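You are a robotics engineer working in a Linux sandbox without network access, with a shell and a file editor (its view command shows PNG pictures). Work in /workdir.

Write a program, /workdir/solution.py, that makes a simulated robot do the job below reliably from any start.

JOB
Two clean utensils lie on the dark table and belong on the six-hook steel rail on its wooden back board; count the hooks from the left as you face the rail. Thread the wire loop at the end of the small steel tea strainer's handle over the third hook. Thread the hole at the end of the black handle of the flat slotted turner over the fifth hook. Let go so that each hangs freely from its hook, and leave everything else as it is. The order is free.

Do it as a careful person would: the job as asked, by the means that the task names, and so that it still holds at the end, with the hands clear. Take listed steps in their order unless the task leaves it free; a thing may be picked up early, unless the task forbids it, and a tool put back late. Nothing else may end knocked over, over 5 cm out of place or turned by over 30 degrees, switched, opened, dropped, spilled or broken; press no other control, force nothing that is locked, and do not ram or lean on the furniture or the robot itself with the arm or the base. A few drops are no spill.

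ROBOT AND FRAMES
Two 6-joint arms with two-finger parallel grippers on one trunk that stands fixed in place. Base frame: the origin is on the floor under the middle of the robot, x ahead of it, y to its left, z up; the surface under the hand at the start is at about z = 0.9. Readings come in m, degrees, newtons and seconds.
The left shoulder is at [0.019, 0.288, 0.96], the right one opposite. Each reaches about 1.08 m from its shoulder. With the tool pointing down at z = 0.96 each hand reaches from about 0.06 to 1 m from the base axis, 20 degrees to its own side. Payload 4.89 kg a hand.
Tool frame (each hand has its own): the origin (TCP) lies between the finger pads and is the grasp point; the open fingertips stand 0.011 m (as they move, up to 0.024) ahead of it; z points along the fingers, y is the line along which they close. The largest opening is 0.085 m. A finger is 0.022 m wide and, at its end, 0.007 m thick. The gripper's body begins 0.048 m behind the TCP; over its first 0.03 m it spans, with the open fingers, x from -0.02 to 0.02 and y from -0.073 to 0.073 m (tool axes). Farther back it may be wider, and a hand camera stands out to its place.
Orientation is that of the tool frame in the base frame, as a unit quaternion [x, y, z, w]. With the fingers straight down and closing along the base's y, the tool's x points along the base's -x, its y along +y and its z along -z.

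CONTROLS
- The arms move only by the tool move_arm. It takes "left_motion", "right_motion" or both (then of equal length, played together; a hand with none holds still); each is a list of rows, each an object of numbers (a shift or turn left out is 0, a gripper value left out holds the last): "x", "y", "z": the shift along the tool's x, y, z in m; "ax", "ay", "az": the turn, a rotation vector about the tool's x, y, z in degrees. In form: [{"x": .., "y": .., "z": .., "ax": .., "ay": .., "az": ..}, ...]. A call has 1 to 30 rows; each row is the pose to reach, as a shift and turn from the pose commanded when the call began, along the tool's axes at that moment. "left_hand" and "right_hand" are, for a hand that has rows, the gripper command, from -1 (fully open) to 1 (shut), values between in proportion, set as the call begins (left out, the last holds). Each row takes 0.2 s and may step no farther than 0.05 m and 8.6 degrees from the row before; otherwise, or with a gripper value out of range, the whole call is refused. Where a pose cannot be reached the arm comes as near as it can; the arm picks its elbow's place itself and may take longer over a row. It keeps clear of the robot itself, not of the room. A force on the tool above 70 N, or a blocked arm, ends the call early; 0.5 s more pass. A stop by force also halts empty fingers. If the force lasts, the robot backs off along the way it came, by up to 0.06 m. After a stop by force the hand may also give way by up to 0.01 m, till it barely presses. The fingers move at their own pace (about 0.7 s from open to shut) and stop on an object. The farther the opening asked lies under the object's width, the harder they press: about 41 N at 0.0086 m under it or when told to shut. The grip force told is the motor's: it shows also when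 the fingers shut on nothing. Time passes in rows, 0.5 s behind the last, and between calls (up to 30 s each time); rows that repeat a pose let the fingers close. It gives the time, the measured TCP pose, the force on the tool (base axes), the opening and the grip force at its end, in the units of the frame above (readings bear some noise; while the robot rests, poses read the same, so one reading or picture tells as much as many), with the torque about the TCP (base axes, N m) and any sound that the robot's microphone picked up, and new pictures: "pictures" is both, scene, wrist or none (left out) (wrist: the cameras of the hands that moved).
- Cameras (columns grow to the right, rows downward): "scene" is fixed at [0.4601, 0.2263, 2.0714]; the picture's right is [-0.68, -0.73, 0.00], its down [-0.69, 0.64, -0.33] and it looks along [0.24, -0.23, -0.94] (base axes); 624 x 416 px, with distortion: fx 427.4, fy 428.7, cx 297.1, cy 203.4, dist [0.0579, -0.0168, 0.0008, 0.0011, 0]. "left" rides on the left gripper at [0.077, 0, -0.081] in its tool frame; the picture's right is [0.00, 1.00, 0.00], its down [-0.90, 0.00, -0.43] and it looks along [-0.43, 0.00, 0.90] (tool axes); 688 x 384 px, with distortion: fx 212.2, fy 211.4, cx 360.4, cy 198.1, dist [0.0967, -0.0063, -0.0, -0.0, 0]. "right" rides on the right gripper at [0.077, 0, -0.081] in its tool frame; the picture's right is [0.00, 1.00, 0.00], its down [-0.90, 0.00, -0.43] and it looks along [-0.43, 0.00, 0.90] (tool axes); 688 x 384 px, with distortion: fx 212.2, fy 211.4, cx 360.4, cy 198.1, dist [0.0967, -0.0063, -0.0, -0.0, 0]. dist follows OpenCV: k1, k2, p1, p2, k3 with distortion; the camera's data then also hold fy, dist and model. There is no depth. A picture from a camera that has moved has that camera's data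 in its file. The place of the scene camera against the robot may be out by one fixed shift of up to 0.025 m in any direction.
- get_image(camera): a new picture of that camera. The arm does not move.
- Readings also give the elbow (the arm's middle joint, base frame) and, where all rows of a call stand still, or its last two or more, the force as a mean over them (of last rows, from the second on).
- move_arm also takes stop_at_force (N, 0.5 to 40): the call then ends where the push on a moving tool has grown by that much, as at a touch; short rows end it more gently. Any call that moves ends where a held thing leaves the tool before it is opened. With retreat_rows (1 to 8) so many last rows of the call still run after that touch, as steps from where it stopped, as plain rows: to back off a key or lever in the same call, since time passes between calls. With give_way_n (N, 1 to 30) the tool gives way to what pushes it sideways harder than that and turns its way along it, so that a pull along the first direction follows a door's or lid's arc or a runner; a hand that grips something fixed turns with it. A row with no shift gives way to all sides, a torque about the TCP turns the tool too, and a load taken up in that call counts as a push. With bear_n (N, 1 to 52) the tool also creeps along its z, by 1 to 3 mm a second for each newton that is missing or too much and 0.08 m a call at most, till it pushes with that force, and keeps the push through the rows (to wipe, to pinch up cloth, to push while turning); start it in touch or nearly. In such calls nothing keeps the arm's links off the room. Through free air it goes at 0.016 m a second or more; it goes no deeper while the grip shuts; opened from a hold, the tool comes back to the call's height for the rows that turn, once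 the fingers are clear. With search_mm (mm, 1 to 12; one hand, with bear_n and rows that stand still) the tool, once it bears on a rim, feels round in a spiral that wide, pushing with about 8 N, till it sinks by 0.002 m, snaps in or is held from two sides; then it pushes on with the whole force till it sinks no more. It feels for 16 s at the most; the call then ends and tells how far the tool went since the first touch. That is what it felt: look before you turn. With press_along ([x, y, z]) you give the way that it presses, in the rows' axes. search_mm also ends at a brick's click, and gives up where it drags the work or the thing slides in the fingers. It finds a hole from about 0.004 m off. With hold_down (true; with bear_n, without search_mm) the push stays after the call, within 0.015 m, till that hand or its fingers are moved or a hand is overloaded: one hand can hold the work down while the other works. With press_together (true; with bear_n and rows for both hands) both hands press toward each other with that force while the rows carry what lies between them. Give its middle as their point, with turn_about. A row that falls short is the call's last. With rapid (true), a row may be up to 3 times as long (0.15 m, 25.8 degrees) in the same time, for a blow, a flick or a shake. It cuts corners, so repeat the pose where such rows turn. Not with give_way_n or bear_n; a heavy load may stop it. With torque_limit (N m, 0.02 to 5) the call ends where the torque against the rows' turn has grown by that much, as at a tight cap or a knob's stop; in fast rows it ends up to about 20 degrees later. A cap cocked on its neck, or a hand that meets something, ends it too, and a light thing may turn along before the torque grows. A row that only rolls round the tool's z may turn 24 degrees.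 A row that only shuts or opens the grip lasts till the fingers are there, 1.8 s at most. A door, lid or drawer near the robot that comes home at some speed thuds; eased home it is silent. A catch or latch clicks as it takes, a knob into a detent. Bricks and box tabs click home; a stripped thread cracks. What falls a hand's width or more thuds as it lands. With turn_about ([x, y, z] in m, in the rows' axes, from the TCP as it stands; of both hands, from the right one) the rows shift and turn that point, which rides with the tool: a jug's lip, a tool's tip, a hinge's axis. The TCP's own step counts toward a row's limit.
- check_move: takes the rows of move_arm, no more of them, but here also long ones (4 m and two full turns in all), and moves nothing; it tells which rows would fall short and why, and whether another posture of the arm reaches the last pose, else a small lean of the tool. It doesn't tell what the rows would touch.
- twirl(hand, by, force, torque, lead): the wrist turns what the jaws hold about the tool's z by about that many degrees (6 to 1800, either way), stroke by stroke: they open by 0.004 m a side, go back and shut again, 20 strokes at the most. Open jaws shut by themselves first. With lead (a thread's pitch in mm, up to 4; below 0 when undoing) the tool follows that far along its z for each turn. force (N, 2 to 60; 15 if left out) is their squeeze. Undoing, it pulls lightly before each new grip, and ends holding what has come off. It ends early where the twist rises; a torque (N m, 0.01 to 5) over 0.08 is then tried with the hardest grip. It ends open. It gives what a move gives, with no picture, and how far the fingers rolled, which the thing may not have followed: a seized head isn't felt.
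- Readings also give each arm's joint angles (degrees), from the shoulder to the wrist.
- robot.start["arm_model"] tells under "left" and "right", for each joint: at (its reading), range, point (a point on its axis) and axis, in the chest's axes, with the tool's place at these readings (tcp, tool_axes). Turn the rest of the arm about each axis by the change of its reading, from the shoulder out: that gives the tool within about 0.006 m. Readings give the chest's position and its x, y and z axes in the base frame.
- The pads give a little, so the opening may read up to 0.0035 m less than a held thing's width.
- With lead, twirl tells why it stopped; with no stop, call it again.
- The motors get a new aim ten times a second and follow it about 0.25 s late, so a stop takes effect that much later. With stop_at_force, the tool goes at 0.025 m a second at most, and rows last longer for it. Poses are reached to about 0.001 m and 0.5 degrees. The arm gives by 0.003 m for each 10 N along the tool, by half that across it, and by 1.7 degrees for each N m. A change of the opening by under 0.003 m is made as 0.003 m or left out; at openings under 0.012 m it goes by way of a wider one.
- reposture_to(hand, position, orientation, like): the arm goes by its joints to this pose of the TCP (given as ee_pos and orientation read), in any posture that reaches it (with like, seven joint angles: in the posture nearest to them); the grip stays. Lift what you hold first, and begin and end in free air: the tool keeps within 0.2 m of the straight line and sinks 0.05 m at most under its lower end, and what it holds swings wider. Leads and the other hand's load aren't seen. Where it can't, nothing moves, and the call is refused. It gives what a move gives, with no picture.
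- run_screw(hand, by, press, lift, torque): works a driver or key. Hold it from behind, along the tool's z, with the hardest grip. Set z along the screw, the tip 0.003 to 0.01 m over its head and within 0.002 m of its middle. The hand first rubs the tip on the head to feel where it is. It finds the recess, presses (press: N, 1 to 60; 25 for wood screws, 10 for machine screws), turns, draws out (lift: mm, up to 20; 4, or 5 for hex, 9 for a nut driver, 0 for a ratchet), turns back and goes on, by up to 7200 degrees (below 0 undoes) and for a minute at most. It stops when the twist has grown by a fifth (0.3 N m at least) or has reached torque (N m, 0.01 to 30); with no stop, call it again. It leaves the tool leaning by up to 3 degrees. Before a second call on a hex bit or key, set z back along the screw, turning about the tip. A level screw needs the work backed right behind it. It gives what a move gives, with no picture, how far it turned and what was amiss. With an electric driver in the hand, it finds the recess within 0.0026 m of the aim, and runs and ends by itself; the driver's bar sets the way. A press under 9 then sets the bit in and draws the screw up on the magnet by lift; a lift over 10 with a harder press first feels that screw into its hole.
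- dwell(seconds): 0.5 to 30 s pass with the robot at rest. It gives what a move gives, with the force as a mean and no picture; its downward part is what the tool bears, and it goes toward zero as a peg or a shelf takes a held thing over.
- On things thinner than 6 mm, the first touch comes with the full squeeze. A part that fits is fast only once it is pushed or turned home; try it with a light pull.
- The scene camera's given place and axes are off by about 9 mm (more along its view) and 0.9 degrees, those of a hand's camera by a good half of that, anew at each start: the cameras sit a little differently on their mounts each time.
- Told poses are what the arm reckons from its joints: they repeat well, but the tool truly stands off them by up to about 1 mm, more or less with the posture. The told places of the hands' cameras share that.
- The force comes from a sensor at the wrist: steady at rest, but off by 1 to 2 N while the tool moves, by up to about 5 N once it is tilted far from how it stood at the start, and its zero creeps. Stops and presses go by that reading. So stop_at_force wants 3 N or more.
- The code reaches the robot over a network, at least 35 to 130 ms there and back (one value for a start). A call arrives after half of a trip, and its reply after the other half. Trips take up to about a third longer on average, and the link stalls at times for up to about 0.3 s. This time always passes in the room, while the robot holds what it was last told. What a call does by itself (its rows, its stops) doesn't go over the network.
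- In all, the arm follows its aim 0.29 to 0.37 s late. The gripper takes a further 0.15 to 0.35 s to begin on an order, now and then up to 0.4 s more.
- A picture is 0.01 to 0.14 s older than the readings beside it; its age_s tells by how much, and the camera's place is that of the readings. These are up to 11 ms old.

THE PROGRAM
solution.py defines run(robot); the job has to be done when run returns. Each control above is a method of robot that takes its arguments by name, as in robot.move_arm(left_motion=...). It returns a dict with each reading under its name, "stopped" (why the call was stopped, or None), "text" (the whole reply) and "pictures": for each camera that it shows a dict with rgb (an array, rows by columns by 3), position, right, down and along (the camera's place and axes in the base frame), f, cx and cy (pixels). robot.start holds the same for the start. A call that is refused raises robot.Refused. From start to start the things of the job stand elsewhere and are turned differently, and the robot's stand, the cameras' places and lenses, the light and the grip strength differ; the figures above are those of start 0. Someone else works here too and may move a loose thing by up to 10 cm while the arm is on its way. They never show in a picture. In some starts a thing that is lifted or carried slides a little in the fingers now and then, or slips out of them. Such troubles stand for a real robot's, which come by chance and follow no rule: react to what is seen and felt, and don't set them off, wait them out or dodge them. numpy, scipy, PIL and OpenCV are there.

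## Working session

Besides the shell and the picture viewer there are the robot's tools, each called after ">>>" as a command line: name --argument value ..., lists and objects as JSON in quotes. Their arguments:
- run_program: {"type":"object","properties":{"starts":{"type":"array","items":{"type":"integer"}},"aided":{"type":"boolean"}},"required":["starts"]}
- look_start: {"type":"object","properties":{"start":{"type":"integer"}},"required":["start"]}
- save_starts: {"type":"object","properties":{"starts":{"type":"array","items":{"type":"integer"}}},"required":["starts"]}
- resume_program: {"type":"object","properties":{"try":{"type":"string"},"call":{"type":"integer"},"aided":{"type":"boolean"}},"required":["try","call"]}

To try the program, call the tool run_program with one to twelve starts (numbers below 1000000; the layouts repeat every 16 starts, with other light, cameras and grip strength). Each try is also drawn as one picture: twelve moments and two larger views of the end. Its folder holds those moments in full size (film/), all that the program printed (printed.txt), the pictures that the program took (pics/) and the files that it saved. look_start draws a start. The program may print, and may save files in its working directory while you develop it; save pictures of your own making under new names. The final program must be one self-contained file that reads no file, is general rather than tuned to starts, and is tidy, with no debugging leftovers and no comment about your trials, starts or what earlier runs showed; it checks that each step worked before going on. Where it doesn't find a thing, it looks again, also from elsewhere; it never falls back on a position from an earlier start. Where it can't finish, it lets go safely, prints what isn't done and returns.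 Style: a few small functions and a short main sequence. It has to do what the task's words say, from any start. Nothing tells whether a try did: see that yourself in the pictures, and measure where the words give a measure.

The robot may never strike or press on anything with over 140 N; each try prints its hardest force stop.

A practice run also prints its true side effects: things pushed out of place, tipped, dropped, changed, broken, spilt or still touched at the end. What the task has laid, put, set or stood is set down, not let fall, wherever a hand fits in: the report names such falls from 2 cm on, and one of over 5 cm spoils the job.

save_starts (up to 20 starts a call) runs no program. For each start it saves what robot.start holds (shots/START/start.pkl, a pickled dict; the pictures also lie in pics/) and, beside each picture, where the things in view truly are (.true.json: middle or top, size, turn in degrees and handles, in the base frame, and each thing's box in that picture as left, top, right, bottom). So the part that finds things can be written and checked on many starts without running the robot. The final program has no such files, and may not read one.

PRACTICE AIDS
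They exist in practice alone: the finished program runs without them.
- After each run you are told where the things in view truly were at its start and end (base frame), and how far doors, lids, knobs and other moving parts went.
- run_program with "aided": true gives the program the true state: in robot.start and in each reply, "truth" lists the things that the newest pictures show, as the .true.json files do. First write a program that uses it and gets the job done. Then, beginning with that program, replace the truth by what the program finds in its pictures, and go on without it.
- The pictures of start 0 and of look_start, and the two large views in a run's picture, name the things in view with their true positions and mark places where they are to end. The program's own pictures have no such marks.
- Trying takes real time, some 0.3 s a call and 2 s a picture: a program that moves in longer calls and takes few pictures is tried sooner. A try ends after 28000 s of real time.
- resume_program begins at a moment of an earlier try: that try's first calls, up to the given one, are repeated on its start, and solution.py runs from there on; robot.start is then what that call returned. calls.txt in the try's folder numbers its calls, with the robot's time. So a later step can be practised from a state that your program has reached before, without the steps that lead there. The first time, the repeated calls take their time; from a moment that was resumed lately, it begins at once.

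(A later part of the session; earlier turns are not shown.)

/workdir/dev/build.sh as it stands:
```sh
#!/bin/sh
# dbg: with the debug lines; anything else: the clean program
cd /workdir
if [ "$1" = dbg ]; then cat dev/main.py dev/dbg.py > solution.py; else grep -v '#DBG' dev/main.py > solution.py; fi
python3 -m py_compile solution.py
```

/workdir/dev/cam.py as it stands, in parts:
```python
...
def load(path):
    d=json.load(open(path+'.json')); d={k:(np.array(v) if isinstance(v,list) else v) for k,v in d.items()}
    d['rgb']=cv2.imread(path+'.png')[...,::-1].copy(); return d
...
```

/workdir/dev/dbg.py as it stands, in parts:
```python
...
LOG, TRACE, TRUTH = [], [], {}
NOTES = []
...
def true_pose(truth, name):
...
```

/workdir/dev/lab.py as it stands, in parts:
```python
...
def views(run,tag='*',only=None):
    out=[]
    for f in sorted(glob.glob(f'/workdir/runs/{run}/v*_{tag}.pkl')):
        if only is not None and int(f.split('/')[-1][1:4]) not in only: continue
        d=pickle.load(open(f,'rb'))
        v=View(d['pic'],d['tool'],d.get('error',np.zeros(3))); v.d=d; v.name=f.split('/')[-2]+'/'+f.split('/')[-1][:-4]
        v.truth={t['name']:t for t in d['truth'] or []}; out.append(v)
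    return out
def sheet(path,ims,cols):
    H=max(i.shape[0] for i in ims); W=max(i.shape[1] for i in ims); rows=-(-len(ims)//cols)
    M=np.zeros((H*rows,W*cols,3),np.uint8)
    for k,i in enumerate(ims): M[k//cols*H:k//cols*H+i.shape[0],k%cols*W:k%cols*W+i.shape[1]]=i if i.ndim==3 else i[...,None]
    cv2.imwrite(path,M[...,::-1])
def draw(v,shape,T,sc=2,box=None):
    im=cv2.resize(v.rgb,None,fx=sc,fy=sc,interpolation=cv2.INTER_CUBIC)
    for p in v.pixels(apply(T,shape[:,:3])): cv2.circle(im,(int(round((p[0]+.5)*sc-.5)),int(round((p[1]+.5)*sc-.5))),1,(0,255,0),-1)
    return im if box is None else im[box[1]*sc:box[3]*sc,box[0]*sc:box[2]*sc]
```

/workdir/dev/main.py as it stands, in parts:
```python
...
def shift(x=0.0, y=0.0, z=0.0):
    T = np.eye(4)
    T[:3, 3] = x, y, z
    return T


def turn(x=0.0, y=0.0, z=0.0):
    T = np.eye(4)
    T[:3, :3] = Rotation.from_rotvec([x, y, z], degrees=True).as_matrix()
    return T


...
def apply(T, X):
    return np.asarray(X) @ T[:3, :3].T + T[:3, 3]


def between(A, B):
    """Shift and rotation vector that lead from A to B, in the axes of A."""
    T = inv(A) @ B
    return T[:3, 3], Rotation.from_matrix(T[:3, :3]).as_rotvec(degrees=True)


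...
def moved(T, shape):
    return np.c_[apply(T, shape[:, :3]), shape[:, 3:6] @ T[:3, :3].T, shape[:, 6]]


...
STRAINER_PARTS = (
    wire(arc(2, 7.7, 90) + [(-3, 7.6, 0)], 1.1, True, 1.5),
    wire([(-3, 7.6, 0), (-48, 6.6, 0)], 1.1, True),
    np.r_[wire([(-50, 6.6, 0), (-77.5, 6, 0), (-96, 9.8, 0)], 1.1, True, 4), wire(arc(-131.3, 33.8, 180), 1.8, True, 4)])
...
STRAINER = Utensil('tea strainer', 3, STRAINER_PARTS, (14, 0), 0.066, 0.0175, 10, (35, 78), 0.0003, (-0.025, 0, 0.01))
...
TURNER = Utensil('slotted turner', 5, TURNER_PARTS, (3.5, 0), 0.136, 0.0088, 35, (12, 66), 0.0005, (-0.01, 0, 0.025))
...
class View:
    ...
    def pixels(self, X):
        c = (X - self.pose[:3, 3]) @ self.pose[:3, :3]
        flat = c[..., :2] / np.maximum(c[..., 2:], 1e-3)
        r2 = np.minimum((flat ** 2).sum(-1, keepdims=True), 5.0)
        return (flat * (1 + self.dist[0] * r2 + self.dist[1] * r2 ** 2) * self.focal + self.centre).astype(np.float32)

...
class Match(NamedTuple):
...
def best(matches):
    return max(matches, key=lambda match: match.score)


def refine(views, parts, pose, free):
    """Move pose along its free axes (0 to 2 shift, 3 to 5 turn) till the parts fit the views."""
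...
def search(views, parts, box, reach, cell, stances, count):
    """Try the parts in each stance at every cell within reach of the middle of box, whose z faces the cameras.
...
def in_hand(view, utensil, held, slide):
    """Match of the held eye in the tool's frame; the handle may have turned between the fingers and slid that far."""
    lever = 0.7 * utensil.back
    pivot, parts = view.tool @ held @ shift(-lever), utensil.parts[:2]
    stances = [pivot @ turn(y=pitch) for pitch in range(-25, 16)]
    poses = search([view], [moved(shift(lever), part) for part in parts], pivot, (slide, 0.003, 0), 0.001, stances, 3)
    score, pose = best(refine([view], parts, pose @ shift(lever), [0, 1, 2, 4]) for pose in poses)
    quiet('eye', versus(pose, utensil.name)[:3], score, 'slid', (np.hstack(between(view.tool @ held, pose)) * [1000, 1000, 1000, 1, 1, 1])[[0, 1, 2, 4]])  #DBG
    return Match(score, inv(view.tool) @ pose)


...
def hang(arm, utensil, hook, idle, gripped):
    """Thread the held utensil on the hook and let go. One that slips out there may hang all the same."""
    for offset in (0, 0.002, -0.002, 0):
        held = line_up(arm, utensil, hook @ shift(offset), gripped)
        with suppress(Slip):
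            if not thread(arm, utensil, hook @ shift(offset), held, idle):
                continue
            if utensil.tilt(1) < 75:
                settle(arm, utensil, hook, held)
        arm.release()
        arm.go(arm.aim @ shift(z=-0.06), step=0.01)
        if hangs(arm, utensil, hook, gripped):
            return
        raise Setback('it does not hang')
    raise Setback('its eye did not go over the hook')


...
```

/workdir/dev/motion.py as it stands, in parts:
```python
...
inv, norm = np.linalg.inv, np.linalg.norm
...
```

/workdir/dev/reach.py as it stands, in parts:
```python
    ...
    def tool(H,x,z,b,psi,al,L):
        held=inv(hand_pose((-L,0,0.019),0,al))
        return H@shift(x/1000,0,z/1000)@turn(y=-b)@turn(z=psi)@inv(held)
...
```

```bash
cd /workdir; grep -v trace runs/023_start13/notes.txt | cut -c1-200; for s in 1 11 7 10 15; do echo == $s; grep -E '^there|lost|^eye' runs/023_start$s/notes.txt | cut -c1-160; done
```

```text
pads [ 2.4 -8.5 -6.8] 1.18
rail [-1. -3.8 0.7 0. 0. -0.2] 0.65 [12 60 22 64 63 72 77 -1]
hook [-1.7 -0.7 -0.2] 0.94
spot [-2.4 3.3 0.9 -2.7 1.3 0.7] 0.88
spot [-0.9 2.8 -1. 1.6 1. 0.3] 0.96
there [-0.7 1.8 -1.2 1.6 1. 0.2] 1.16 [ 0.2 -1. -0.1] -0.13 1.17 1.16 0.87
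there [-1. 1.6 -0.5 1.6 1. 0.3] 1.12 [-0.1 -1.2 0.5] -0.03 1.17 1.08 0.55
touch 3.87 24.3 [0.1 0.4 1.5]
width 17.7 [ 1.1 -0.1 2.1]
! lost 97.8 [ 50.5 13.2 112.2] 0.0
spot [ 2.3 0.1 5.3 4.4 -2.6 1.6] 0.55
spot [-27.5 67.2 -6. -30.5 2.2 111. ] 0.48
spot [ 2.6 -2.7 3.1 1.1 0.1 -0. ] 0.9
spot [ 0.1 1. -0.3 1. 1.1 0.7] 0.9
there [-0.5 0.5 0.8 1. 1.1 0.8] 1.06 [-0.6 -0.5 1. ] 0.15 1.03 1.08 0.51
there [-0.4 0.6 0.2 1. 1.1 1.1] 1.03 [-0.5 -0.4 0.5] 0.42 1.04 1.03 0.38
touch 3.14 24.2 [ 0.2 -0.1 0.9]
width 17.7 [ 1.4 -0.2 2. ]
eye [-2.1 -3.1 3.9] 1.0 slid [-1.9 0.2 2.3 -6.8]
eye [-1. -1. -0.5] 0.94 slid [ 1.4 -0.1 -3.3 7.3]
not threaded 3 steps, entry maxF [0.7 0.3 3.3]; maxF [0.7 0.3 3.3] give [-0. 0. 0.]
eye [-1.9 -2.5 3.3] 1.0 slid [-1.2 0.1 2.2 -6.2]
eye [-0.7 -0.4 0. ] 0.86 slid [ 0.4 0.3 -3.4 7.3]
not threaded 3 steps, entry maxF [1.4 0.6 3.7]; maxF [1.4 0.6 3.7] give [-0.3 0. 0.4]
eye [-1.3 -2.4 2.9] 1.03 slid [-1.1 0.1 2.7 -6.1]
eye [-1.5 -1.6 1.2] 0.83 slid [ 0.2 -0. -2.2 4.1]
eye [-1.8 -1.7 1.7] 0.8 slid [-0.2 0.4 -1.3 4.1]
threaded 24 steps, entry maxF [0.9 0.4 0.5]; maxF [0.9 0.6 0.9] give [0. 0. 0.] pull [-3.7 -0.2 -1.6]
hangs [ -0.4 1. 7.9 179.6 0. -2.2] 1.02
hook [-2.9 -0. 0.2] 0.88
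spot [-2.1 -9.7 -8.9 0.1 1.8 -2.2] 0.72
spot [-1.3 1.7 2.9 0.5 -0.9 -0.2] 0.98
there [-2.4 1. 4. 0.5 -0.9 -0.1] 0.9 [-1.1 -0.7 1.1] 0.09 0.63 1.0 0.36
there [-2.3 0.6 3.8 0.5 -0.9 -0.1] 0.85 [-1. -1.1 0.9] 0.09 0.71 0.91 0.32
touch 11.45 25.9 [0.5 1.3 1.8]
width 8.8 [0. 1.1 1. ]
! lost 317.8 [ 48.9 12.8 103. ] 0.0
spot [ 2.4 -0.1 3.8 5.2 -1.2 0.4] 1.05
spot [ 0.6 1.1 1.8 1. -0.6 0.2] 1.25
there [-1. 0.5 4.1 1. -0.6 0.2] 1.24 [-1.5 -0.5 2.4] 0.01 1.04 1.31 0.32
there [-0.7 0.4 4. 1. -0.6 0.3] 1.24 [-1.2 -0.6 2.3] 0.09 1.07 1.3 0.3
touch 12.22 25.5 [ 0.4 -1. 0.3]
width 8.8 [ 0.1 -0.9 -0.2]
! lost 359.0 [ 49.1 13. 103. ] 0.0
spot [ 2.8 -2.1 4.5 3.4 -1.5 -0.3] 1.04
spot [ 1.5 -0.6 1.1 0.7 -0.5 -0.3] 1.25
there [34.3 73.4 1.9 0.6 -0.5 4.4] 0.05 [-4.9 -2.4 -1.4] 3.62 0.1 0.04 0.1
spot [ 2. 0.1 3.4 1. -1.3 0.1] 1.23
spot [ 0.2 0.7 2. 1. -0.7 0.1] 1.24
there [-1.2 0.4 4.1 1. -0.7 0.3] 1.24 [-1.3 -0.2 2.1] 0.13 1.09 1.3 0.3
there [-1.2 -0.1 4.2 1. -0.7 0.2] 1.25 [-1.4 -0.8 2.2] 0.07 1.06 1.32 0.28
touch 12.12 25.8 [ 0.4 -1.4 0.2]
width 8.8 [ 0.7 -1. -0.7]
! lost 428.4 [42.6 18. 98.8] 0.0
spot [ 3. -1.9 3.8 1.2 -1.4 -0.4] 1.23
spot [ 1.3 -1.2 1.6 0.9 -0.6 -0.4] 1.24
there [ 0.2 -1.4 4.2 0.9 -0.6 -0.3] 1.24 [-1.1 -0.2 2.6] 0.11 1.08 1.3 0.3
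there [-0.1 -1.7 4.2 0.9 -0.6 -0.3] 1.24 [-1.4 -0.5 2.6] 0.08 1.06 1.3 0.28
touch 12.32 25.6 [ 0.7 -1.3 0. ]
width 8.8 [ 0.5 -0.7 -0.3]
! lost 475.2 [ 51.3 7.1 120.3] 0.0
spot [ 2.4 -1.2 0.7 3.5 -0.6 0.5] 0.53
spot [ 2.6 1. 0.8 -0.1 -0.2 1.1] 0.98
spot [-0.1 0.3 1.8 1.1 -0.7 0.3] 1.25
there [-1.4 -0.2 4.1 1.1 -0.7 0.2] 1.09 [-1.2 -0.5 2.3] -0.1 0.97 1.14 0.33
there [-1.6 -0.4 4.1 1.1 -0.7 0.3] 1.15 [-1.5 -0.7 2.3] 0.01 0.99 1.2 0.3
touch 11.79 25.7 [ 0. -1.1 -0.9]
width 8.8 [ 0.2 -1. -1.6]
! lost 525.9 [51.3 8.6 96.9] 0.0
spot [ 2.4 0.1 0.1 3.1 -0.3 0.8] 0.53
spot [ 2.4 1.7 1.5 -0.2 -0.3 1.2] 0.98
spot [-0.4 1.5 1.7 0.9 -0.6 0.5] 1.24
there [-1.9 0.9 4.4 0.9 -0.6 0.5] 1.12 [-1.5 -0.5 2.8] 0.03 1.01 1.15 0.32
there [-1.5 0.8 4.2 0.9 -0.6 0.5] 1.15 [-1.1 -0.6 2.5] 0.02 1.02 1.2 0.3
touch 12.04 25.6 [-0.3 -0.5 -1.5]
width 8.8 [-0.6 -0.5 -1.5]
! lost 582.5 [ 50. 7.5 107.7] 0.0
spot [ 2.6 -1.2 1.2 1.5 -0.7 0.3] 0.62
spot [ 0.1 1.3 2. 1.1 -0.7 0.5] 1.25
there [-1.1 0.4 4.2 1.1 -0.7 0.4] 1.15 [-1.2 -0.9 2.2] -0.13 0.95 1.22 0.33
there [-0.7 0.5 3.7 1.1 -0.7 0.3] 1.14 [-0.8 -0.9 1.7] -0.19 0.95 1.21 0.26
touch 11.96 25.6 [ 0. -0.8 -1.1]
width 8.8 [-0.6 -1.3 -1.1]
! lost 629.4 [ 51.6 5.5 114.6] 0.0
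spot [ 2.7 -2.8 -1.1 2.7 0.1 -0.1] 0.34
spot [ 2.9 -0.5 1.2 -0.8 -0.1 0.5] 0.97
spot [ 0.1 -1.4 1.2 0.9 -0.5 -0.3] 1.23
there [-1.7 -2.1 4.5 0.9 -0.5 -0.4] 1.09 [-1.8 -0.7 3.2] -0.09 0.85 1.18 0.31
there [-1.3 -2.1 4.1 0.9 -0.5 -0.3] 1.1 [-1.4 -0.7 2.9] 0.06 0.82 1.2 0.3
touch 12.52 25.6 [ 0.1 -0.6 -0.9]
width 8.8 [ 0. -0.8 -1.8]
eye [-0.3 -1.3 1.8] 1.3 slid [ 0.5 1.1 0.1 -4.6]
eye [ 0.3 -1.3 2.5] 1.26 slid [ 0.7 -0.2 -0.4 -0.7]
eye [-0.3 -0.6 0.9] 1.25 slid [ 0.2 -0.1 -0.8 -1. ]
threaded 24 steps, entry maxF [0.6 0.4 0.4]; maxF [2.1 0.8 0.9] give [ 0.1 -0. 0.2] pull [-0.5 -1.2 -1. ]
hangs [ 2.3 0.1 8.4 -2. -2. -0.2] 0.95
== 1
there [-2.4 1.7 1.9 0.3 1.5 0.3] 1.1 [-1.5 -1.2 4.2] -0.26 1.07 1.11 0.52
there [-0.6 1.6 -1.3 0.3 1.5 0.4] 1.12 [ 0.3 -1.4 1. ] -0.12 1.06 1.16 0.54
! lost 108.1 [ 35.3 -0.8 103. ] 0.0
there [-0.4 -0.4 -1.6 0. 1.5 -0.4] 1.2 [-0.1 -1. -0.1] -0.13 1.2 1.2 0.59
there [-0.2 -0.8 -1. 0. 1.5 -0.6] 1.16 [ 0. -1.4 0.4] -0.32 1.19 1.13 0.45
eye [-1.9 -1.5 1. ] 0.97 slid [-1.1 -0.1 2.6 -7.2]
eye [-0.7 -1.5 0.6] 0.94 slid [ 0.5 -0.1 -2.2 5.5]
eye [-1.6 0.2 -0.5] 0.94 slid [ 0.3 0.1 -2.4 5.4]
there [-0.9 1.6 3.2 -0.4 -1.1 0.6] 0.94 [-0.6 -0.1 0.3] 0.59 0.89 0.96 0.38
there [-0.7 1.4 3.5 -0.4 -1.1 0.5] 0.97 [-0.4 -0.3 0.6] 0.5 0.84 1.01 0.29
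! lost 274.3 [36.4 29. 97.6] 0.0
there [-1.3 1.3 3.5 0.2 -1.2 0.4] 0.93 [-0.5 -0.5 1.3] 0.38 0.86 0.96 0.39
there [-1.1 1.4 3. 0.2 -1.2 0.6] 0.97 [-0.3 -0.4 0.7] 0.54 0.88 1.0 0.31
! lost 312.3 [36.3 28.9 97.8] 0.0
there [-1.3 1.1 3.7 0.2 -1.4 0.2] 0.96 [-0. -0.4 1.4] 0.45 0.96 0.97 0.38
there [-1.1 1.2 3.2 0.2 -1.4 0.4] 0.99 [ 0.1 -0.2 0.9] 0.59 0.86 1.04 0.29
! lost 358.9 [ 45. 21. 103.] 0.0
there [-0.7 -0.5 3.5 0.6 -1. -0.1] 1.26 [-0.4 -0.3 1.5] 0.14 1.01 1.35 0.35
there [-1.1 -0.9 3.2 0.6 -1. -0.1] 1.26 [-0.8 -0.6 1.2] 0.13 0.98 1.36 0.27
eye [ 0.1 -0.2 1.1] 1.3 slid [ 0.9 0.6 -0.7 -3.4]
eye [1.2 0.8 1.6] 1.25 slid [ 0.2 -0.4 -0.5 -1.2]
eye [ 0.8 -0. 0.8] 1.26 slid [ 0.6 0.1 -0.8 -1.1]
== 11
there [-1.4 -1.4 0.2 0.8 1.5 -0. ] 1.16 [-0.4 -0.1 2.6] -0.03 1.2 1.14 0.55
there [-0.9 -1.8 -1. 0.8 1.5 -0. ] 1.15 [ 0.2 -0.5 1.5] -0.06 1.2 1.12 0.5
! lost 88.6 [ 40. 0.4 101.8] 0.0
there [ 0. -1.6 -4.1 179.9 0.4 -1.4] 1.17 [1.6 0. 2.8] -0.26 1.19 1.15 0.48
there [ -1.2 -1.7 -1.5 179.9 0. -1.4] 1.16 [0.4 0.1 0.2] -0.02 1.18 1.15 0.58
! lost 129.3 [ 41.9 3. 101.6] 0.0
there [ -0.5 -1.4 -2.3 177.6 -0.6 -0.8] 1.18 [1. 0.1 1.2] 0.12 1.19 1.17 0.71
there [ -0.9 -1.6 -1.3 177.6 -0.6 -0.8] 1.16 [0.5 0.3 0.2] 0.09 1.17 1.15 0.59
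! lost 172.0 [ 41.8 3.3 103. ] 0.0
there [-0.4 -0.6 -1.6 0.5 1. 0.7] 1.2 [ 0.5 -0.1 -0.5] 0.01 1.21 1.19 0.93
there [-0.5 -0.8 -0.9 0.5 1. 0.5] 1.15 [ 0.4 -0.2 0.2] -0.21 1.19 1.13 0.55
eye [ 3.1 1.3 -3.2] 1.03 slid [ 3.9 0.4 -0. 9.8]
eye [ 0.3 -1.9 0.2] 0.97 slid [ -3.8 -0.1 3.2 -15.1]
eye [ 1.7 -0.4 -3.8] 1.0 slid [-1.4 -0.2 0.2 -6.2]
eye [ 0.1 0.3 -1.3] 0.98 slid [ 0.3 0.4 9.1 -7.4]
eye [ 0.6 0.3 -0.5] 0.91 slid [-0.2 -0.2 0.6 -1.7]
eye [ 0.1 0.2 -2.4] 0.91 slid [ 0. -0.1 -0.1 0.1]
there [-2.5 -1.3 2.6 -0.1 -0.6 -0.1] 0.95 [-0.6 -0.1 0.9] -0.11 0.79 1.01 0.38
there [-1.7 -1.5 2.1 -0.1 -0.6 -0.2] 0.84 [ 0.1 -0.3 0.3] -0.16 0.8 0.85 0.33
eye [ 0.5 -0.9 1.8] 1.29 slid [ 0.6 0.4 -4.7 -5. ]
eye [ 1.5 -0.6 0.9] 1.25 slid [ 0.2 0.3 -1.1 -2.7]
eye [1.6 0.7 1.2] 1.29 slid [ 0.5 -0.1 -1.6 -2.5]
== 7
there [-33.1 91.4 -11.1 0.7 0.6 3.8] 0.12 [ 4.8 0.9 -0.9] 2.83 0.12 0.11 0.05
there [-1.7 2.2 2. 1.2 0.8 1. ] 1.09 [-1.6 -0.5 2.9] -0.06 1.24 0.98 0.54
there [-0.4 2.2 -1.4 1.2 0.8 1.2] 1.05 [-0.2 -0.6 -0.5] 0.12 1.21 0.92 0.61
eye [-0. 1.7 1.4] 1.0 slid [-1. 1. -0.7 -1.7]
eye [ 1.4 2.1 -2.9] 0.88 slid [ 1.1 -0. -3.9 14.2]
eye [0.5 2. 0.4] 0.79 slid [ 0.3 -0.1 -1.8 6.9]
there [-2.2 0.7 5.2 -0.3 -1.4 0.2] 1.35 [-2. -0.4 2. ] 0.08 1.11 1.43 0.34
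there [-2. 0.5 4.9 -0.3 -1.4 0.2] 1.35 [-1.8 -0.6 1.7] 0.03 1.12 1.44 0.29
eye [-1.1 2.7 4.6] 1.22 slid [-1.3 1.5 -0.9 -2.4]
eye [-0.1 2.9 3.5] 1.24 slid [ 0.5 0. -1.3 -1.8]
eye [0.2 3.3 3.2] 1.26 slid [ 0.6 -0. -1.2 -1.6]
== 10
there [23.8 47.7 -4.6 0.6 1.3 -0.5] 0.21 [ 7.6 -0.7 -6.3] -0.16 0.35 0.1 -0.0
there [-0.8 -0.2 -0.7 0. 1.7 -0.4] 1.2 [-0.8 -1. 1.7] 0.08 1.21 1.19 0.5
there [-1.2 -0.4 0.5 0. 1.7 -0.6] 1.15 [-1.3 -1.2 2.9] -0.19 1.23 1.09 0.37
eye [-1.2 -1.2 1.9] 1.06 slid [-1.2 0. 2.7 -6.9]
eye [ 0.2 -0.4 -1.5] 0.93 slid [ 0.9 0. -4. 13.6]
eye [-1.6 -1.6 2. ] 0.92 slid [-0.5 0.1 -0.1 -1.7]
there [-0.8 0.5 4.1 -0. -1.1 -0.1] 1.24 [-0.8 -0.6 2.1] 0.04 1.15 1.27 0.39
there [-0.5 0.2 3.8 -0. -1.1 -0.2] 1.2 [-0.5 -0.9 1.8] -0.03 1.0 1.27 0.31
eye [ 0.1 -0. 2.3] 1.32 slid [-0. 0.6 -1.4 -1.7]
eye [0.8 1.1 1.5] 1.32 slid [ 0.7 0.2 -1.1 -2.4]
eye [0.2 0.2 1. ] 1.32 slid [ 0.6 0.1 -1.1 -2.6]
== 15
there [-1.1 0.3 3.6 0.6 0.6 0.5] 1.12 [-1.8 0.2 3.6] 0.04 1.14 1.1 0.52
there [-1.1 0.6 3.6 0.6 0.6 0.4] 1.13 [-1.8 0.4 3.5] -0.08 1.13 1.14 0.45
eye [-1. -1.1 2. ] 1.02 slid [-1.1 -0.1 1.5 -6.5]
eye [-0.3 -0.6 -2.4] 0.99 slid [ 0.9 0.2 -4.3 11.6]
eye [ 0.9 1.2 -2.4] 1.01 slid [ 1.5 0.3 -4.5 15.7]
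there [-1.6 1.4 5.1 0.1 -1.3 0.4] 1.21 [-1.7 -0. 1.8] -0.07 0.95 1.31 0.41
there [-1.3 1.6 5. 0.1 -1.3 0.4] 1.2 [-1.5 0.1 1.7] -0.17 0.98 1.28 0.37
! lost 233.2 [ 49. 9. 103.] 0.0
there [-1.1 0.2 5.3 -0.6 -1.4 -0.3] 1.25 [-1.4 0. 1.3] -0.15 1.0 1.33 0.41
there [-1.3 -0.2 5. -0.6 -1.4 -0.3] 1.24 [-1.6 -0.4 1. ] -0.24 1.07 1.3 0.34
eye [-0.7 -0.3 3.3] 1.37 slid [-1.5 0.2 -0.7 -1.1]
eye [-0.7 -0. 3.9] 1.33 slid [ 0.2 -0. -0.8 -1.6]
eye [-1.3 0.1 4.2] 1.35 slid [-2.1 -0.1 0.1 -3.9]
```

```bash
cd /workdir/dev; cat > t19.py <<'E'
from lab import *
ims=[]
for s in (13,1,11,7,10,15):
    V=views(f'023_start{s}','line_up')[:1]+views(f'023_start{s}','strayed')[:1]
    for v in V:
        TRUTH.update(v.truth)
        held=shift(z=0.004)@STRAINER.held(25)
        m=in_hand(v,STRAINER,held,0.012); print(s,NOTES[-1])
        box=(320,120,400,260)
        p=v.pixels(apply(v.tool@held,[[0,0,0]]))[0].astype(int); box=(p[0]-35,p[1]-30,p[0]+35,p[1]+130)
        ims.append(np.hstack([draw(v,np.zeros((0,7)),v.tool,3,box),draw(v,np.vstack(STRAINER_PARTS[:2]),v.tool@m.pose,3,box)]))
sheet('/workdir/view/a.png',ims,4)
E
python3 t19.py
```

```text
13 eye [-2. -3. 3.7] 1.0 slid [-2.2 0.2 2.7 -6.3]
13 eye [-1.1 -1. -0.1] 0.94 slid [-0.7 0.1 0.2 -0.2]
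1 eye [-1.9 -1.5 1.1] 0.97 slid [-1.2 -0.1 2.3 -6.5]
1 eye [-0.7 -1.5 0.4] 0.94 slid [-0.3 -0.2 0. 1.5]
11 eye [0.9 0.3 0.5] 1.03 slid [ 1.4 0.3 3.6 -3. ]
11 eye [ 0.4 -1.8 -0.2] 0.97 slid [ 0.9 0.3 3.3 -4.5]
7 eye [-0.4 1.5 2.2] 1.0 slid [-1.4 1. 0.4 -4.2]
7 eye [ 2.3 2.4 -4.5] 0.9 slid [ 1.2 1. -5.9 15.3]
10 eye [-1.3 -1.2 2.1] 1.05 slid [-1. 0. 1.7 -7.1]
10 eye [ 0.1 -0.5 -1.4] 0.91 slid [ 0.3 0. -2.2 4.8]
15 eye [-0.6 -0.9 1.1] 1.02 slid [-0.8 -0.1 1.2 -4. ]
15 eye [-0.5 -0.7 -2.2] 0.99 slid [-0.1 0.1 -1.7 1.9]
```

View /workdir/view/a.png

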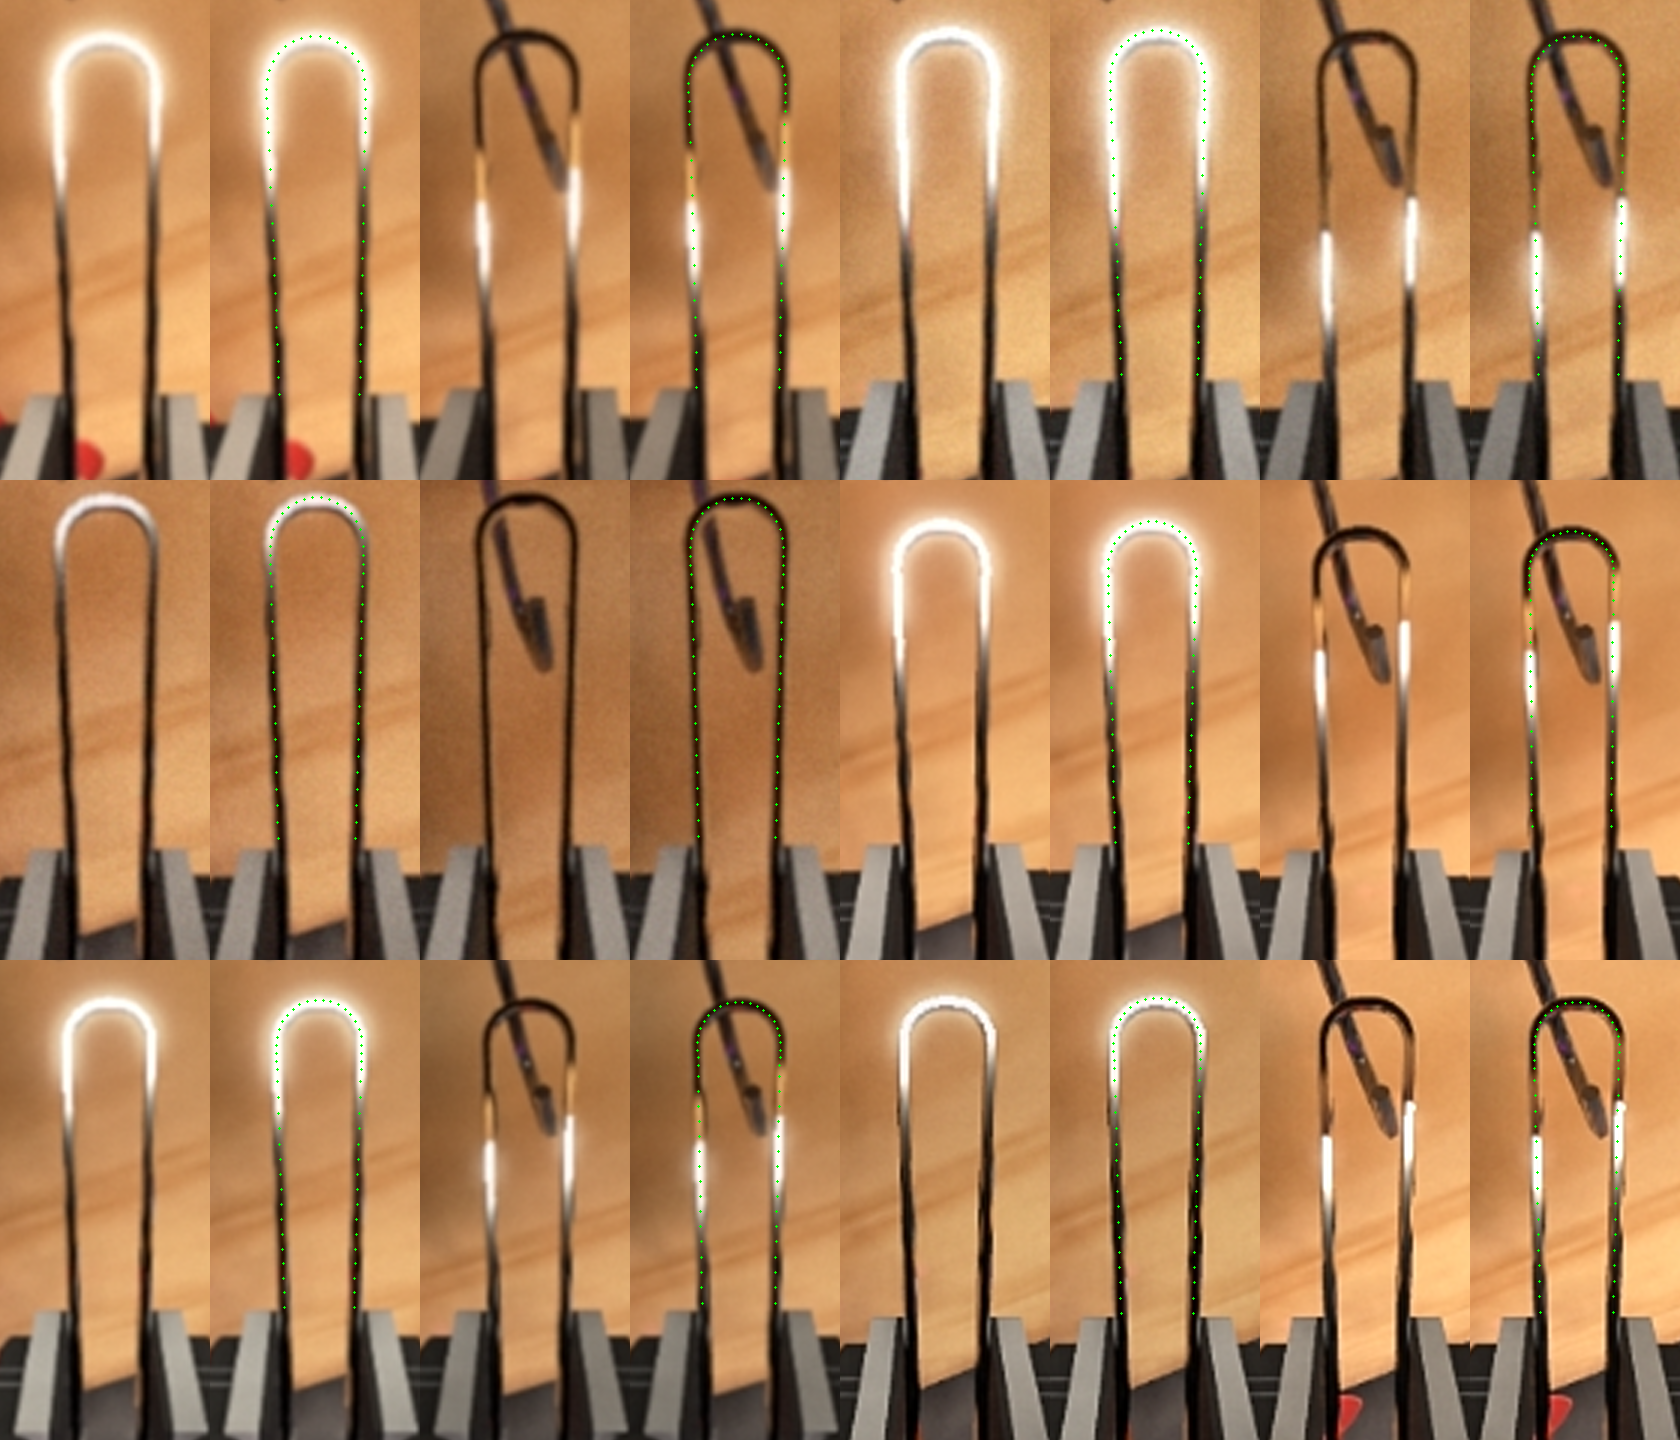

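```bash
cd /workdir/dev; cat > t20.py <<'E'
from lab import *
import multiprocessing as mp
def in_hand2(view, utensil, held, slide, lever=0.095):
    pivot, parts = view.tool @ held @ shift(-lever), [moved(shift(lever), part) for part in utensil.parts[:2]]
    stances = [pivot @ turn(y=pitch) for pitch in range(-15, 16)]
    poses = search([view], parts, pivot, (slide, 0.003, 0), 0.001, stances, 3)
    score, pose = best(refine([view], parts, pose, [0, 1, 4]) for pose in poses)
    return Match(score, inv(view.tool) @ pose @ shift(lever))
def job(run):
    out=[]
    for v in views(run,'line_up')+views(run,'strayed'):
        U=STRAINER if v.d['w']>0.013 else TURNER
        G=true_pose(v.truth,U.name)
        if G is None: continue
        held=shift(z=0.004)@STRAINER.held(25) if U is STRAINER else shift(z=0.012)@TURNER.held(37.5)
        row=[]
        for f in (in_hand,in_hand2):
            m=f(v,U,held,0.02); e=((v.tool@m.pose)[:3,3]-G[:3,3])*1000
            row+= [m.score,e[0],e[2]]
        out.append((v.name,U.hook,*row))
    return out
runs=[r.split('/')[-1] for r in sorted(glob.glob('/workdir/runs/02[1-3]_*'))]
R=sum(mp.Pool(2).map(job,runs),[])
pickle.dump(R,open('t20.pkl','wb'))
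np.set_printoptions(precision=2)
for h in (3,5):
    A=np.array([r[2:] for r in R if r[1]==h and r[2]>0.8])
    print(h,len(A),'mean',A.mean(0),'sd',A.std(0),'max',np.abs(A-A.mean(0)).max(0))
    D=np.vstack([(lambda B:B-B.mean(0))(np.array([r[2:] for r in R if r[1]==h and r[2]>0.8 and r[0].startswith(run+'/')])) for run in runs if any(r[1]==h and r[2]>0.8 and r[0].startswith(run+'/') for r in R)])
    print(' within-run sd',D.std(0))
E
time python3 t20.py
```

```text
3 53 mean [ 0.95 -0.19 -0.33  0.93  0.28 -0.6 ] sd [0.07 2.09 1.56 0.08 2.04 2.07] max [0.15 6.22 3.98 0.16 5.05 6.04]
 within-run sd [0.05 1.33 0.97 0.06 0.88 0.83]
5 50 mean [ 1.27 -0.04  2.69  1.18  0.99  2.56] sd [0.04 0.86 1.14 0.06 4.19 2.71] max [0.1  1.99 2.17 0.18 9.41 6.08]
 within-run sd [0.03 0.44 0.42 0.04 1.96 1.2 ]
real	0m24.983s
user	0m43.644s
sys	0m2.635s
```

```bash
cd /workdir/dev; cat > t21.py <<'E'
from lab import *
R=pickle.load(open('t20.pkl','rb'))
last=None
for r in R:
    if r[1]!=3 or r[2]<0.8: continue
    run,n=r[0].split('/'); v=views(run,only=[int(n[1:4])])[0]
    G=true_pose(v.truth,'tea strainer'); held=shift(z=0.004)@STRAINER.held(25)
    w,t=between(v.tool@held,G)
    if run!=last:
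        try: print(run,[l for l in open(f'/workdir/runs/{run}/notes.txt') if l.startswith('hook')][0].strip())
        except Exception: print(run)
    last=run
    print('  ',n,np.array(r[3:5]),np.array(r[6:8]),'true slid',w[::2]*1000,round(t[1],1))
E
python3 t21.py
```

```text
022_start10 hook [-1.5 0.8 0.1] 0.95
   v014_line_up [-1.7  0.5] [-1.3  0.4] true slid [1.2 0.4] -1.8
   v021_line_up [-2.   1.9] [-0.7  1.3] true slid [-0.1 -0.2] -1.4
   v027_line_up [-1.8  1.9] [-0.4  1.3] true slid [ 0.2 -0.7] -1.2
   v029_line_up [-1.   0.6] [-0.9  0.4] true slid [ 0.3 -1.1] -0.7
022_start12 hook [-1.6 1.2 1.3] 0.95
   v022_line_up [0.1 0.5] [1.6 0.1] true slid [-1.3  5. ] -15.6
   v023_line_up [-1.2  0.6] [-0.1  0.2] true slid [-2.1  7.8] -18.7
   v026_line_up [ 0.9 -0.6] [ 2.5 -1.1] true slid [-6.4 10.1] -22.7
   v027_line_up [-0.3 -0.2] [ 1.2 -1.5] true slid [-5.4  8.9] -21.3
   v028_line_up [ 0.9 -1.3] [ 1.5 -1.6] true slid [-5.   8.1] -20.8
   v025_strayed [-1.1  0.9] [0.9 0.1] true slid [-5.3  7.8] -20.5
   v029_strayed [-0.2  0. ] [-0.   0.5] true slid [-4.9  7.8] -20.3
022_start6 hook [-0.6 -0.2 -1.3] 0.95
   v026_line_up [-1.6 -0.1] [ 0.8 -1.5] true slid [-0.4  1.9] -4.2
   v028_line_up [ 0.9 -0.7] [ 1.9 -1.3] true slid [-1.8  3.7] -7.1
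   v029_strayed [-0.7 -1. ] [ 0.2 -1.5] true slid [-1.4  4.2] -7.5
022_start7 hook [-0.5 2.8 1.1] 0.96
   v014_line_up [-0.6  0.4] [-1.1  1. ] true slid [-0.2 -0.1] -1.9
   v020_line_up [-0.   1.2] [1.  0.8] true slid [-0.8 -0.5] -1.7
   v030_line_up [0.7 0.8] [-0.  1.] true slid [-0.2 -1. ] -1.1
   v036_line_up [0.2 1.3] [0.2 1.4] true slid [-0.4 -2.1] -0.4
   v040_line_up [-0.9  1.4] [-1.8  2.2] true slid [-0.6 -0.6] -1.5
   v042_line_up [ 2.4 -1. ] [-0.6  1.7] true slid [-0.6 -0.8] -1.3
022_start8 hook [-0.8 -0.2 -0.3] 0.97
   v014_line_up [ 2. -3.] [ 5. -5.] true slid [-8.8 12.4] -29.4
   v015_line_up [ 0.4 -3.4] [ 2.4 -6. ] true slid [-8.9 12. ] -29.2
   v016_line_up [ 1.9 -4.1] [ 3.4 -5.7] true slid [-9.  12.3] -29.5
   v017_strayed [ 2.8 -4.3] [ 5.3 -6.6] true slid [-9.9 12.8] -30.2
022_start9 hook [-1.2 -1. 0.2] 0.96
   v026_line_up [ 0.6 -1. ] [ 2.8 -2. ] true slid [-0.9  9.1] -22.2
   v027_line_up [ 0.7 -1.5] [ 3.4 -4.1] true slid [-2.   9.5] -23.3
   v028_line_up [ 0.  -0.8] [ 2.4 -3.2] true slid [-1.3  8.4] -21.8
   v029_strayed [ 1.2 -1.9] [ 2.6 -3. ] true slid [-2.   9.3] -23.1
023_start1 hook [-1.2 0.4 -1. ] 0.93
   v021_line_up [-2.6 -0.2] [-1.7 -0.5] true slid [0.8 1. ] -2.3
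   v022_strayed [-1.2  0.1] [-1.1 -0.1] true slid [ 0.3 -0.7] -1.0
   v023_strayed [-0.9 -1.2] [-0.9 -1.2] true slid [1.  0.5] -1.6
023_start10 hook [-1.9 0.9 0.2] 0.96
   v018_line_up [-2.6  1. ] [-1.6  0.6] true slid [ 0.3 -0.6] -0.9
   v019_strayed [ 0.5 -1.1] [-2.5  1. ] true slid [ 0.2 -1. ] -1.3
   v020_strayed [-3.3  1.4] [-3.   1.5] true slid [ 0.2 -0.9] -1.3
023_start11 hook [-0.5 0.2 -0. ] 0.95
   v031_line_up [0.5 1. ] [0.1 1.3] true slid [0.5 3. ] -5.4
   v034_line_up [-0.6 -0.1] [ 1.6 -1.1] true slid [ 0.  10.3] -11.6
   v032_strayed [-0.5  0.2] [ 0.7 -0.2] true slid [0.5 3. ] -5.1
   v033_strayed [ 0.8 -0.7] [ 1.8 -0.9] true slid [0.5 3.7] -6.1
   v035_strayed [ 1.3 -0.3] [ 1.6 -0.5] true slid [-0.6 10. ] -11.0
   v036_strayed [ 4.1 -3.2] [ 2.3 -2.4] true slid [-0.2 11.1] -12.2
023_start13 hook [-1.7 -0.7 -0.2] 0.94
   v023_line_up [-4.6  2. ] [-4.4  2.1] true slid [-0.2 -1.5] -0.7
   v025_line_up [-4.4  1.8] [-3.7  1.6] true slid [ 0.4 -0.8] -1.5
   v027_line_up [-4.2  2. ] [-2.9  1.5] true slid [-0.   0.1] -2.5
   v024_strayed [-1.3 -0.7] [-1.1 -0.7] true slid [0.4 0.1] -2.6
   v026_strayed [-0.4 -0.7] [-0.9 -0.3] true slid [-0.1 -0.5] -1.7
   v028_strayed [-3.   0.7] [-1.8 -0.2] true slid [ 0.5 -0.2] -2.4
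   v029_strayed [-1.6 -0.2] [-1.9 -0. ] true slid [0.3 0.1] -2.4
023_start15 hook [-0.3 -0.4 -0.6] 1.01
   v013_line_up [-1.4  0.6] [-0.4  0.1] true slid [-0.2 -0. ] -1.5
   v014_strayed [ 0.2 -2.2] [ 0.2 -2.2] true slid [0.4 0.3] -2.3
   v015_strayed [ 2.2 -1.8] [ 1.1 -1.4] true slid [-0.1  0.6] -2.2
023_start7 hook [-0.7 2.9 1.5] 0.96
   v018_line_up [-0.6  1.6] [-1.6  2.5] true slid [-0.9 -1.5] -1.2
   v019_strayed [ 5.  -2.6] [ 1.9 -1.4] true slid [-1.3 -1. ] -1.8
   v020_strayed [ 6.  -1.9] [0.8 0.7] true slid [-1.1 -2.1] -0.7
```

```bash
cd /workdir/dev; sed -i 's/for pitch in range(-25, 16)\]/for pitch in range(-30, 6)]/; s/for offset in (0, 0.002, -0.002, 0):/for offset in (0, -0.002, 0.002, -0.004, 0.004):/' main.py; grep -n 'range(-30, 6)\|for offset' main.py; ./build.sh dbg
```

```text
547:    stances = [pivot @ turn(y=pitch) for pitch in range(-30, 6)]
627:    for offset in (0, -0.002, 0.002, -0.004, 0.004):
```

>>> resume_program --try "022_start11" --call 45 --aided true

```text
start 11: the program ran to its end; ended at 1795 s after 942 calls; force stops 0; side effects: none; picture: runs/024_start11/film.png
truly, at the start (base frame, m): tea strainer middle [0.39, -0.009, 0.924], turned -125.0 degrees; third utensil rail hook top [0.882, 0.07, 1.365], turned -97.0 degrees; turner middle [0.532, 0.306, 0.91], turned -83.0 degrees; fifth utensil rail hook top [0.859, -0.128, 1.365], turned -97.0 degrees; topping jar clasp middle [0.786, -0.252, 1.621], turned to 0.0 degrees (shut 0.0, open 100.0); topping jar clasp middle [0.807, -0.08, 1.621], turned to 0.0 degrees (shut 0.0, open 100.0); cress rusk middle [0.832, -0.255, 1.549], turned -142.0 degrees; cress rusk middle [0.832, -0.255, 1.566], turned 70.0 degrees; topping jar middle [0.832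, -0.257, 1.581], turned -97.0 degrees; topping jar middle [0.853, -0.085, 1.581], turned -97.0 degrees; flax rusk middle [0.856, -0.083, 1.566], turned -44.0 degrees; cress rusk middle [0.833, -0.256, 1.583], turned 47.0 degrees; flax rusk middle [0.854, -0.086, 1.583], turned -166.0 degrees; topping jar lid middle [0.832, -0.257, 1.633], turned to -0.0 degrees (shut 0.0, open 125.0); topping jar lid middle [0.853, -0.085, 1.633], turned to -0.0 degrees (shut 0.0, open 125.0)
truly, at the end (base frame, m): tea strainer middle [0.777, 0.124, 0.941], turned 152.0 degrees; third utensil rail hook top [0.882, 0.07, 1.365], turned -97.0 degrees; turner middle [0.862, -0.129, 1.206], turned 0.0 degrees; fifth utensil rail hook top [0.859, -0.128, 1.365], turned -97.0 degrees; dressing jar lid middle [0.379, -0.224, 0.984], turned -106.0 degrees; dressing jar middle [0.379, -0.224, 0.944], turned -106.0 degrees; dressing mixer head middle [0.631, -0.656, 1.22], slid to 0.0 (shut 0.0, open 0.128); oil bottle cap middle [0.361, -0.464, 1.063], turned -95.0 degrees; vinegar bottle cap middle [0.374, -0.354, 1.043], turned -89.0 degrees; tomato middle [0.773, -0.021, 0.926]; beet dressing pump knob middle [0.82, -0.235, 1.157], slid to -0.0 (shut 0.0, open 0.04); vinaigrette pump knob middle [0.799, -0.423, 1.157], slid to -0.0 (shut 0.0, open 0.04); dressing mixer spindle middle [0.616, -0.654, 1.085], turned to 0.0 degrees (shut 0.0, open 360.0); vinegar bottle middle [0.374, -0.354, 0.974], turned -89.0 degrees; tomato middle [0.784, 0.079, 0.926]; beet dressing pump middle [0.721, -0.223, 1.003], turned -97.0 degrees
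truly, parts that move: topping jar clasp turns from 0 (shut) to 100 (open) degrees: 0 at the start, 0 to 0 on the way, 0 at the end; topping jar clasp turns from 0 (shut) to 100 (open) degrees: 0 at the start, 0 to 0 on the way, 0 at the end; topping jar lid turns from 0 (shut) to 125 (open) degrees: -0 at the start, -0 to -0 on the way, -0 at the end; topping jar lid turns from 0 (shut) to 125 (open) degrees: -0 at the start, -0 to -0 on the way, -0 at the end; dressing mixer head slides from 0 (shut) to 128 (open) mm: 0 at the start, 0 to 0 on the way, 0 at the end; vinaigrette pump knob slides from 0 (shut) to 40 (open) mm: -0 at the start, -0 to -0 on the way, -0 at the end; dressing mixer spindle turns from 0 (shut) to 360 (open) degrees: 0 at the start, 0 to 0 on the way, 0 at the end; topping jar clasp turns from 0 (shut) to 100 (open) degrees: 0 at the start, 0 to 0 on the way, 0 at the end
Setback with the tea strainer: it was not found lying flat on the table.
Setback with the tea strainer: it slipped out of the fingers.
Setback with the tea strainer: it was not found lying flat on the table.
! 571.3 [-121.1 17.2 -32. ] [-8.8 -1.5 35.6] [21.6 57. 0. 4.5 59.6 76.9 81.1] [-1.2 0.5 -0.1] 84.8 None
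Setback with the tea strainer: the arm fell short.
Setback with the tea strainer: it was not found lying flat on the table.
Setback with the tea strainer: it was not found lying flat on the table.
Setback with the slotted turner: it slipped out of the fingers.
threaded 24 steps, entry maxF [2.2 1.2 1.2]; maxF [3.1 1.2 2. ] give [-0.2 -0.2 1.7] pull [ 0. 1.1 -1.8]
Setback with the tea strainer: it was not found lying flat on the table.
! 1319.1 [-116.2 14.7 -30.3] [-8.2 -1.5 34.2] [22. 56.8 0. 5.3 61.1 76.7 84.1] [-1. -0.2 -0.4] 85.1 None
Setback with the tea strainer: the arm fell short.
Setback with the tea strainer: it was not found lying flat on the table.
Setback with the tea strainer: it was not found lying flat on the table.
Setback with the tea strainer: it was not found lying flat on the table.
Not done: the tea strainer does not hang on hook 3.
```

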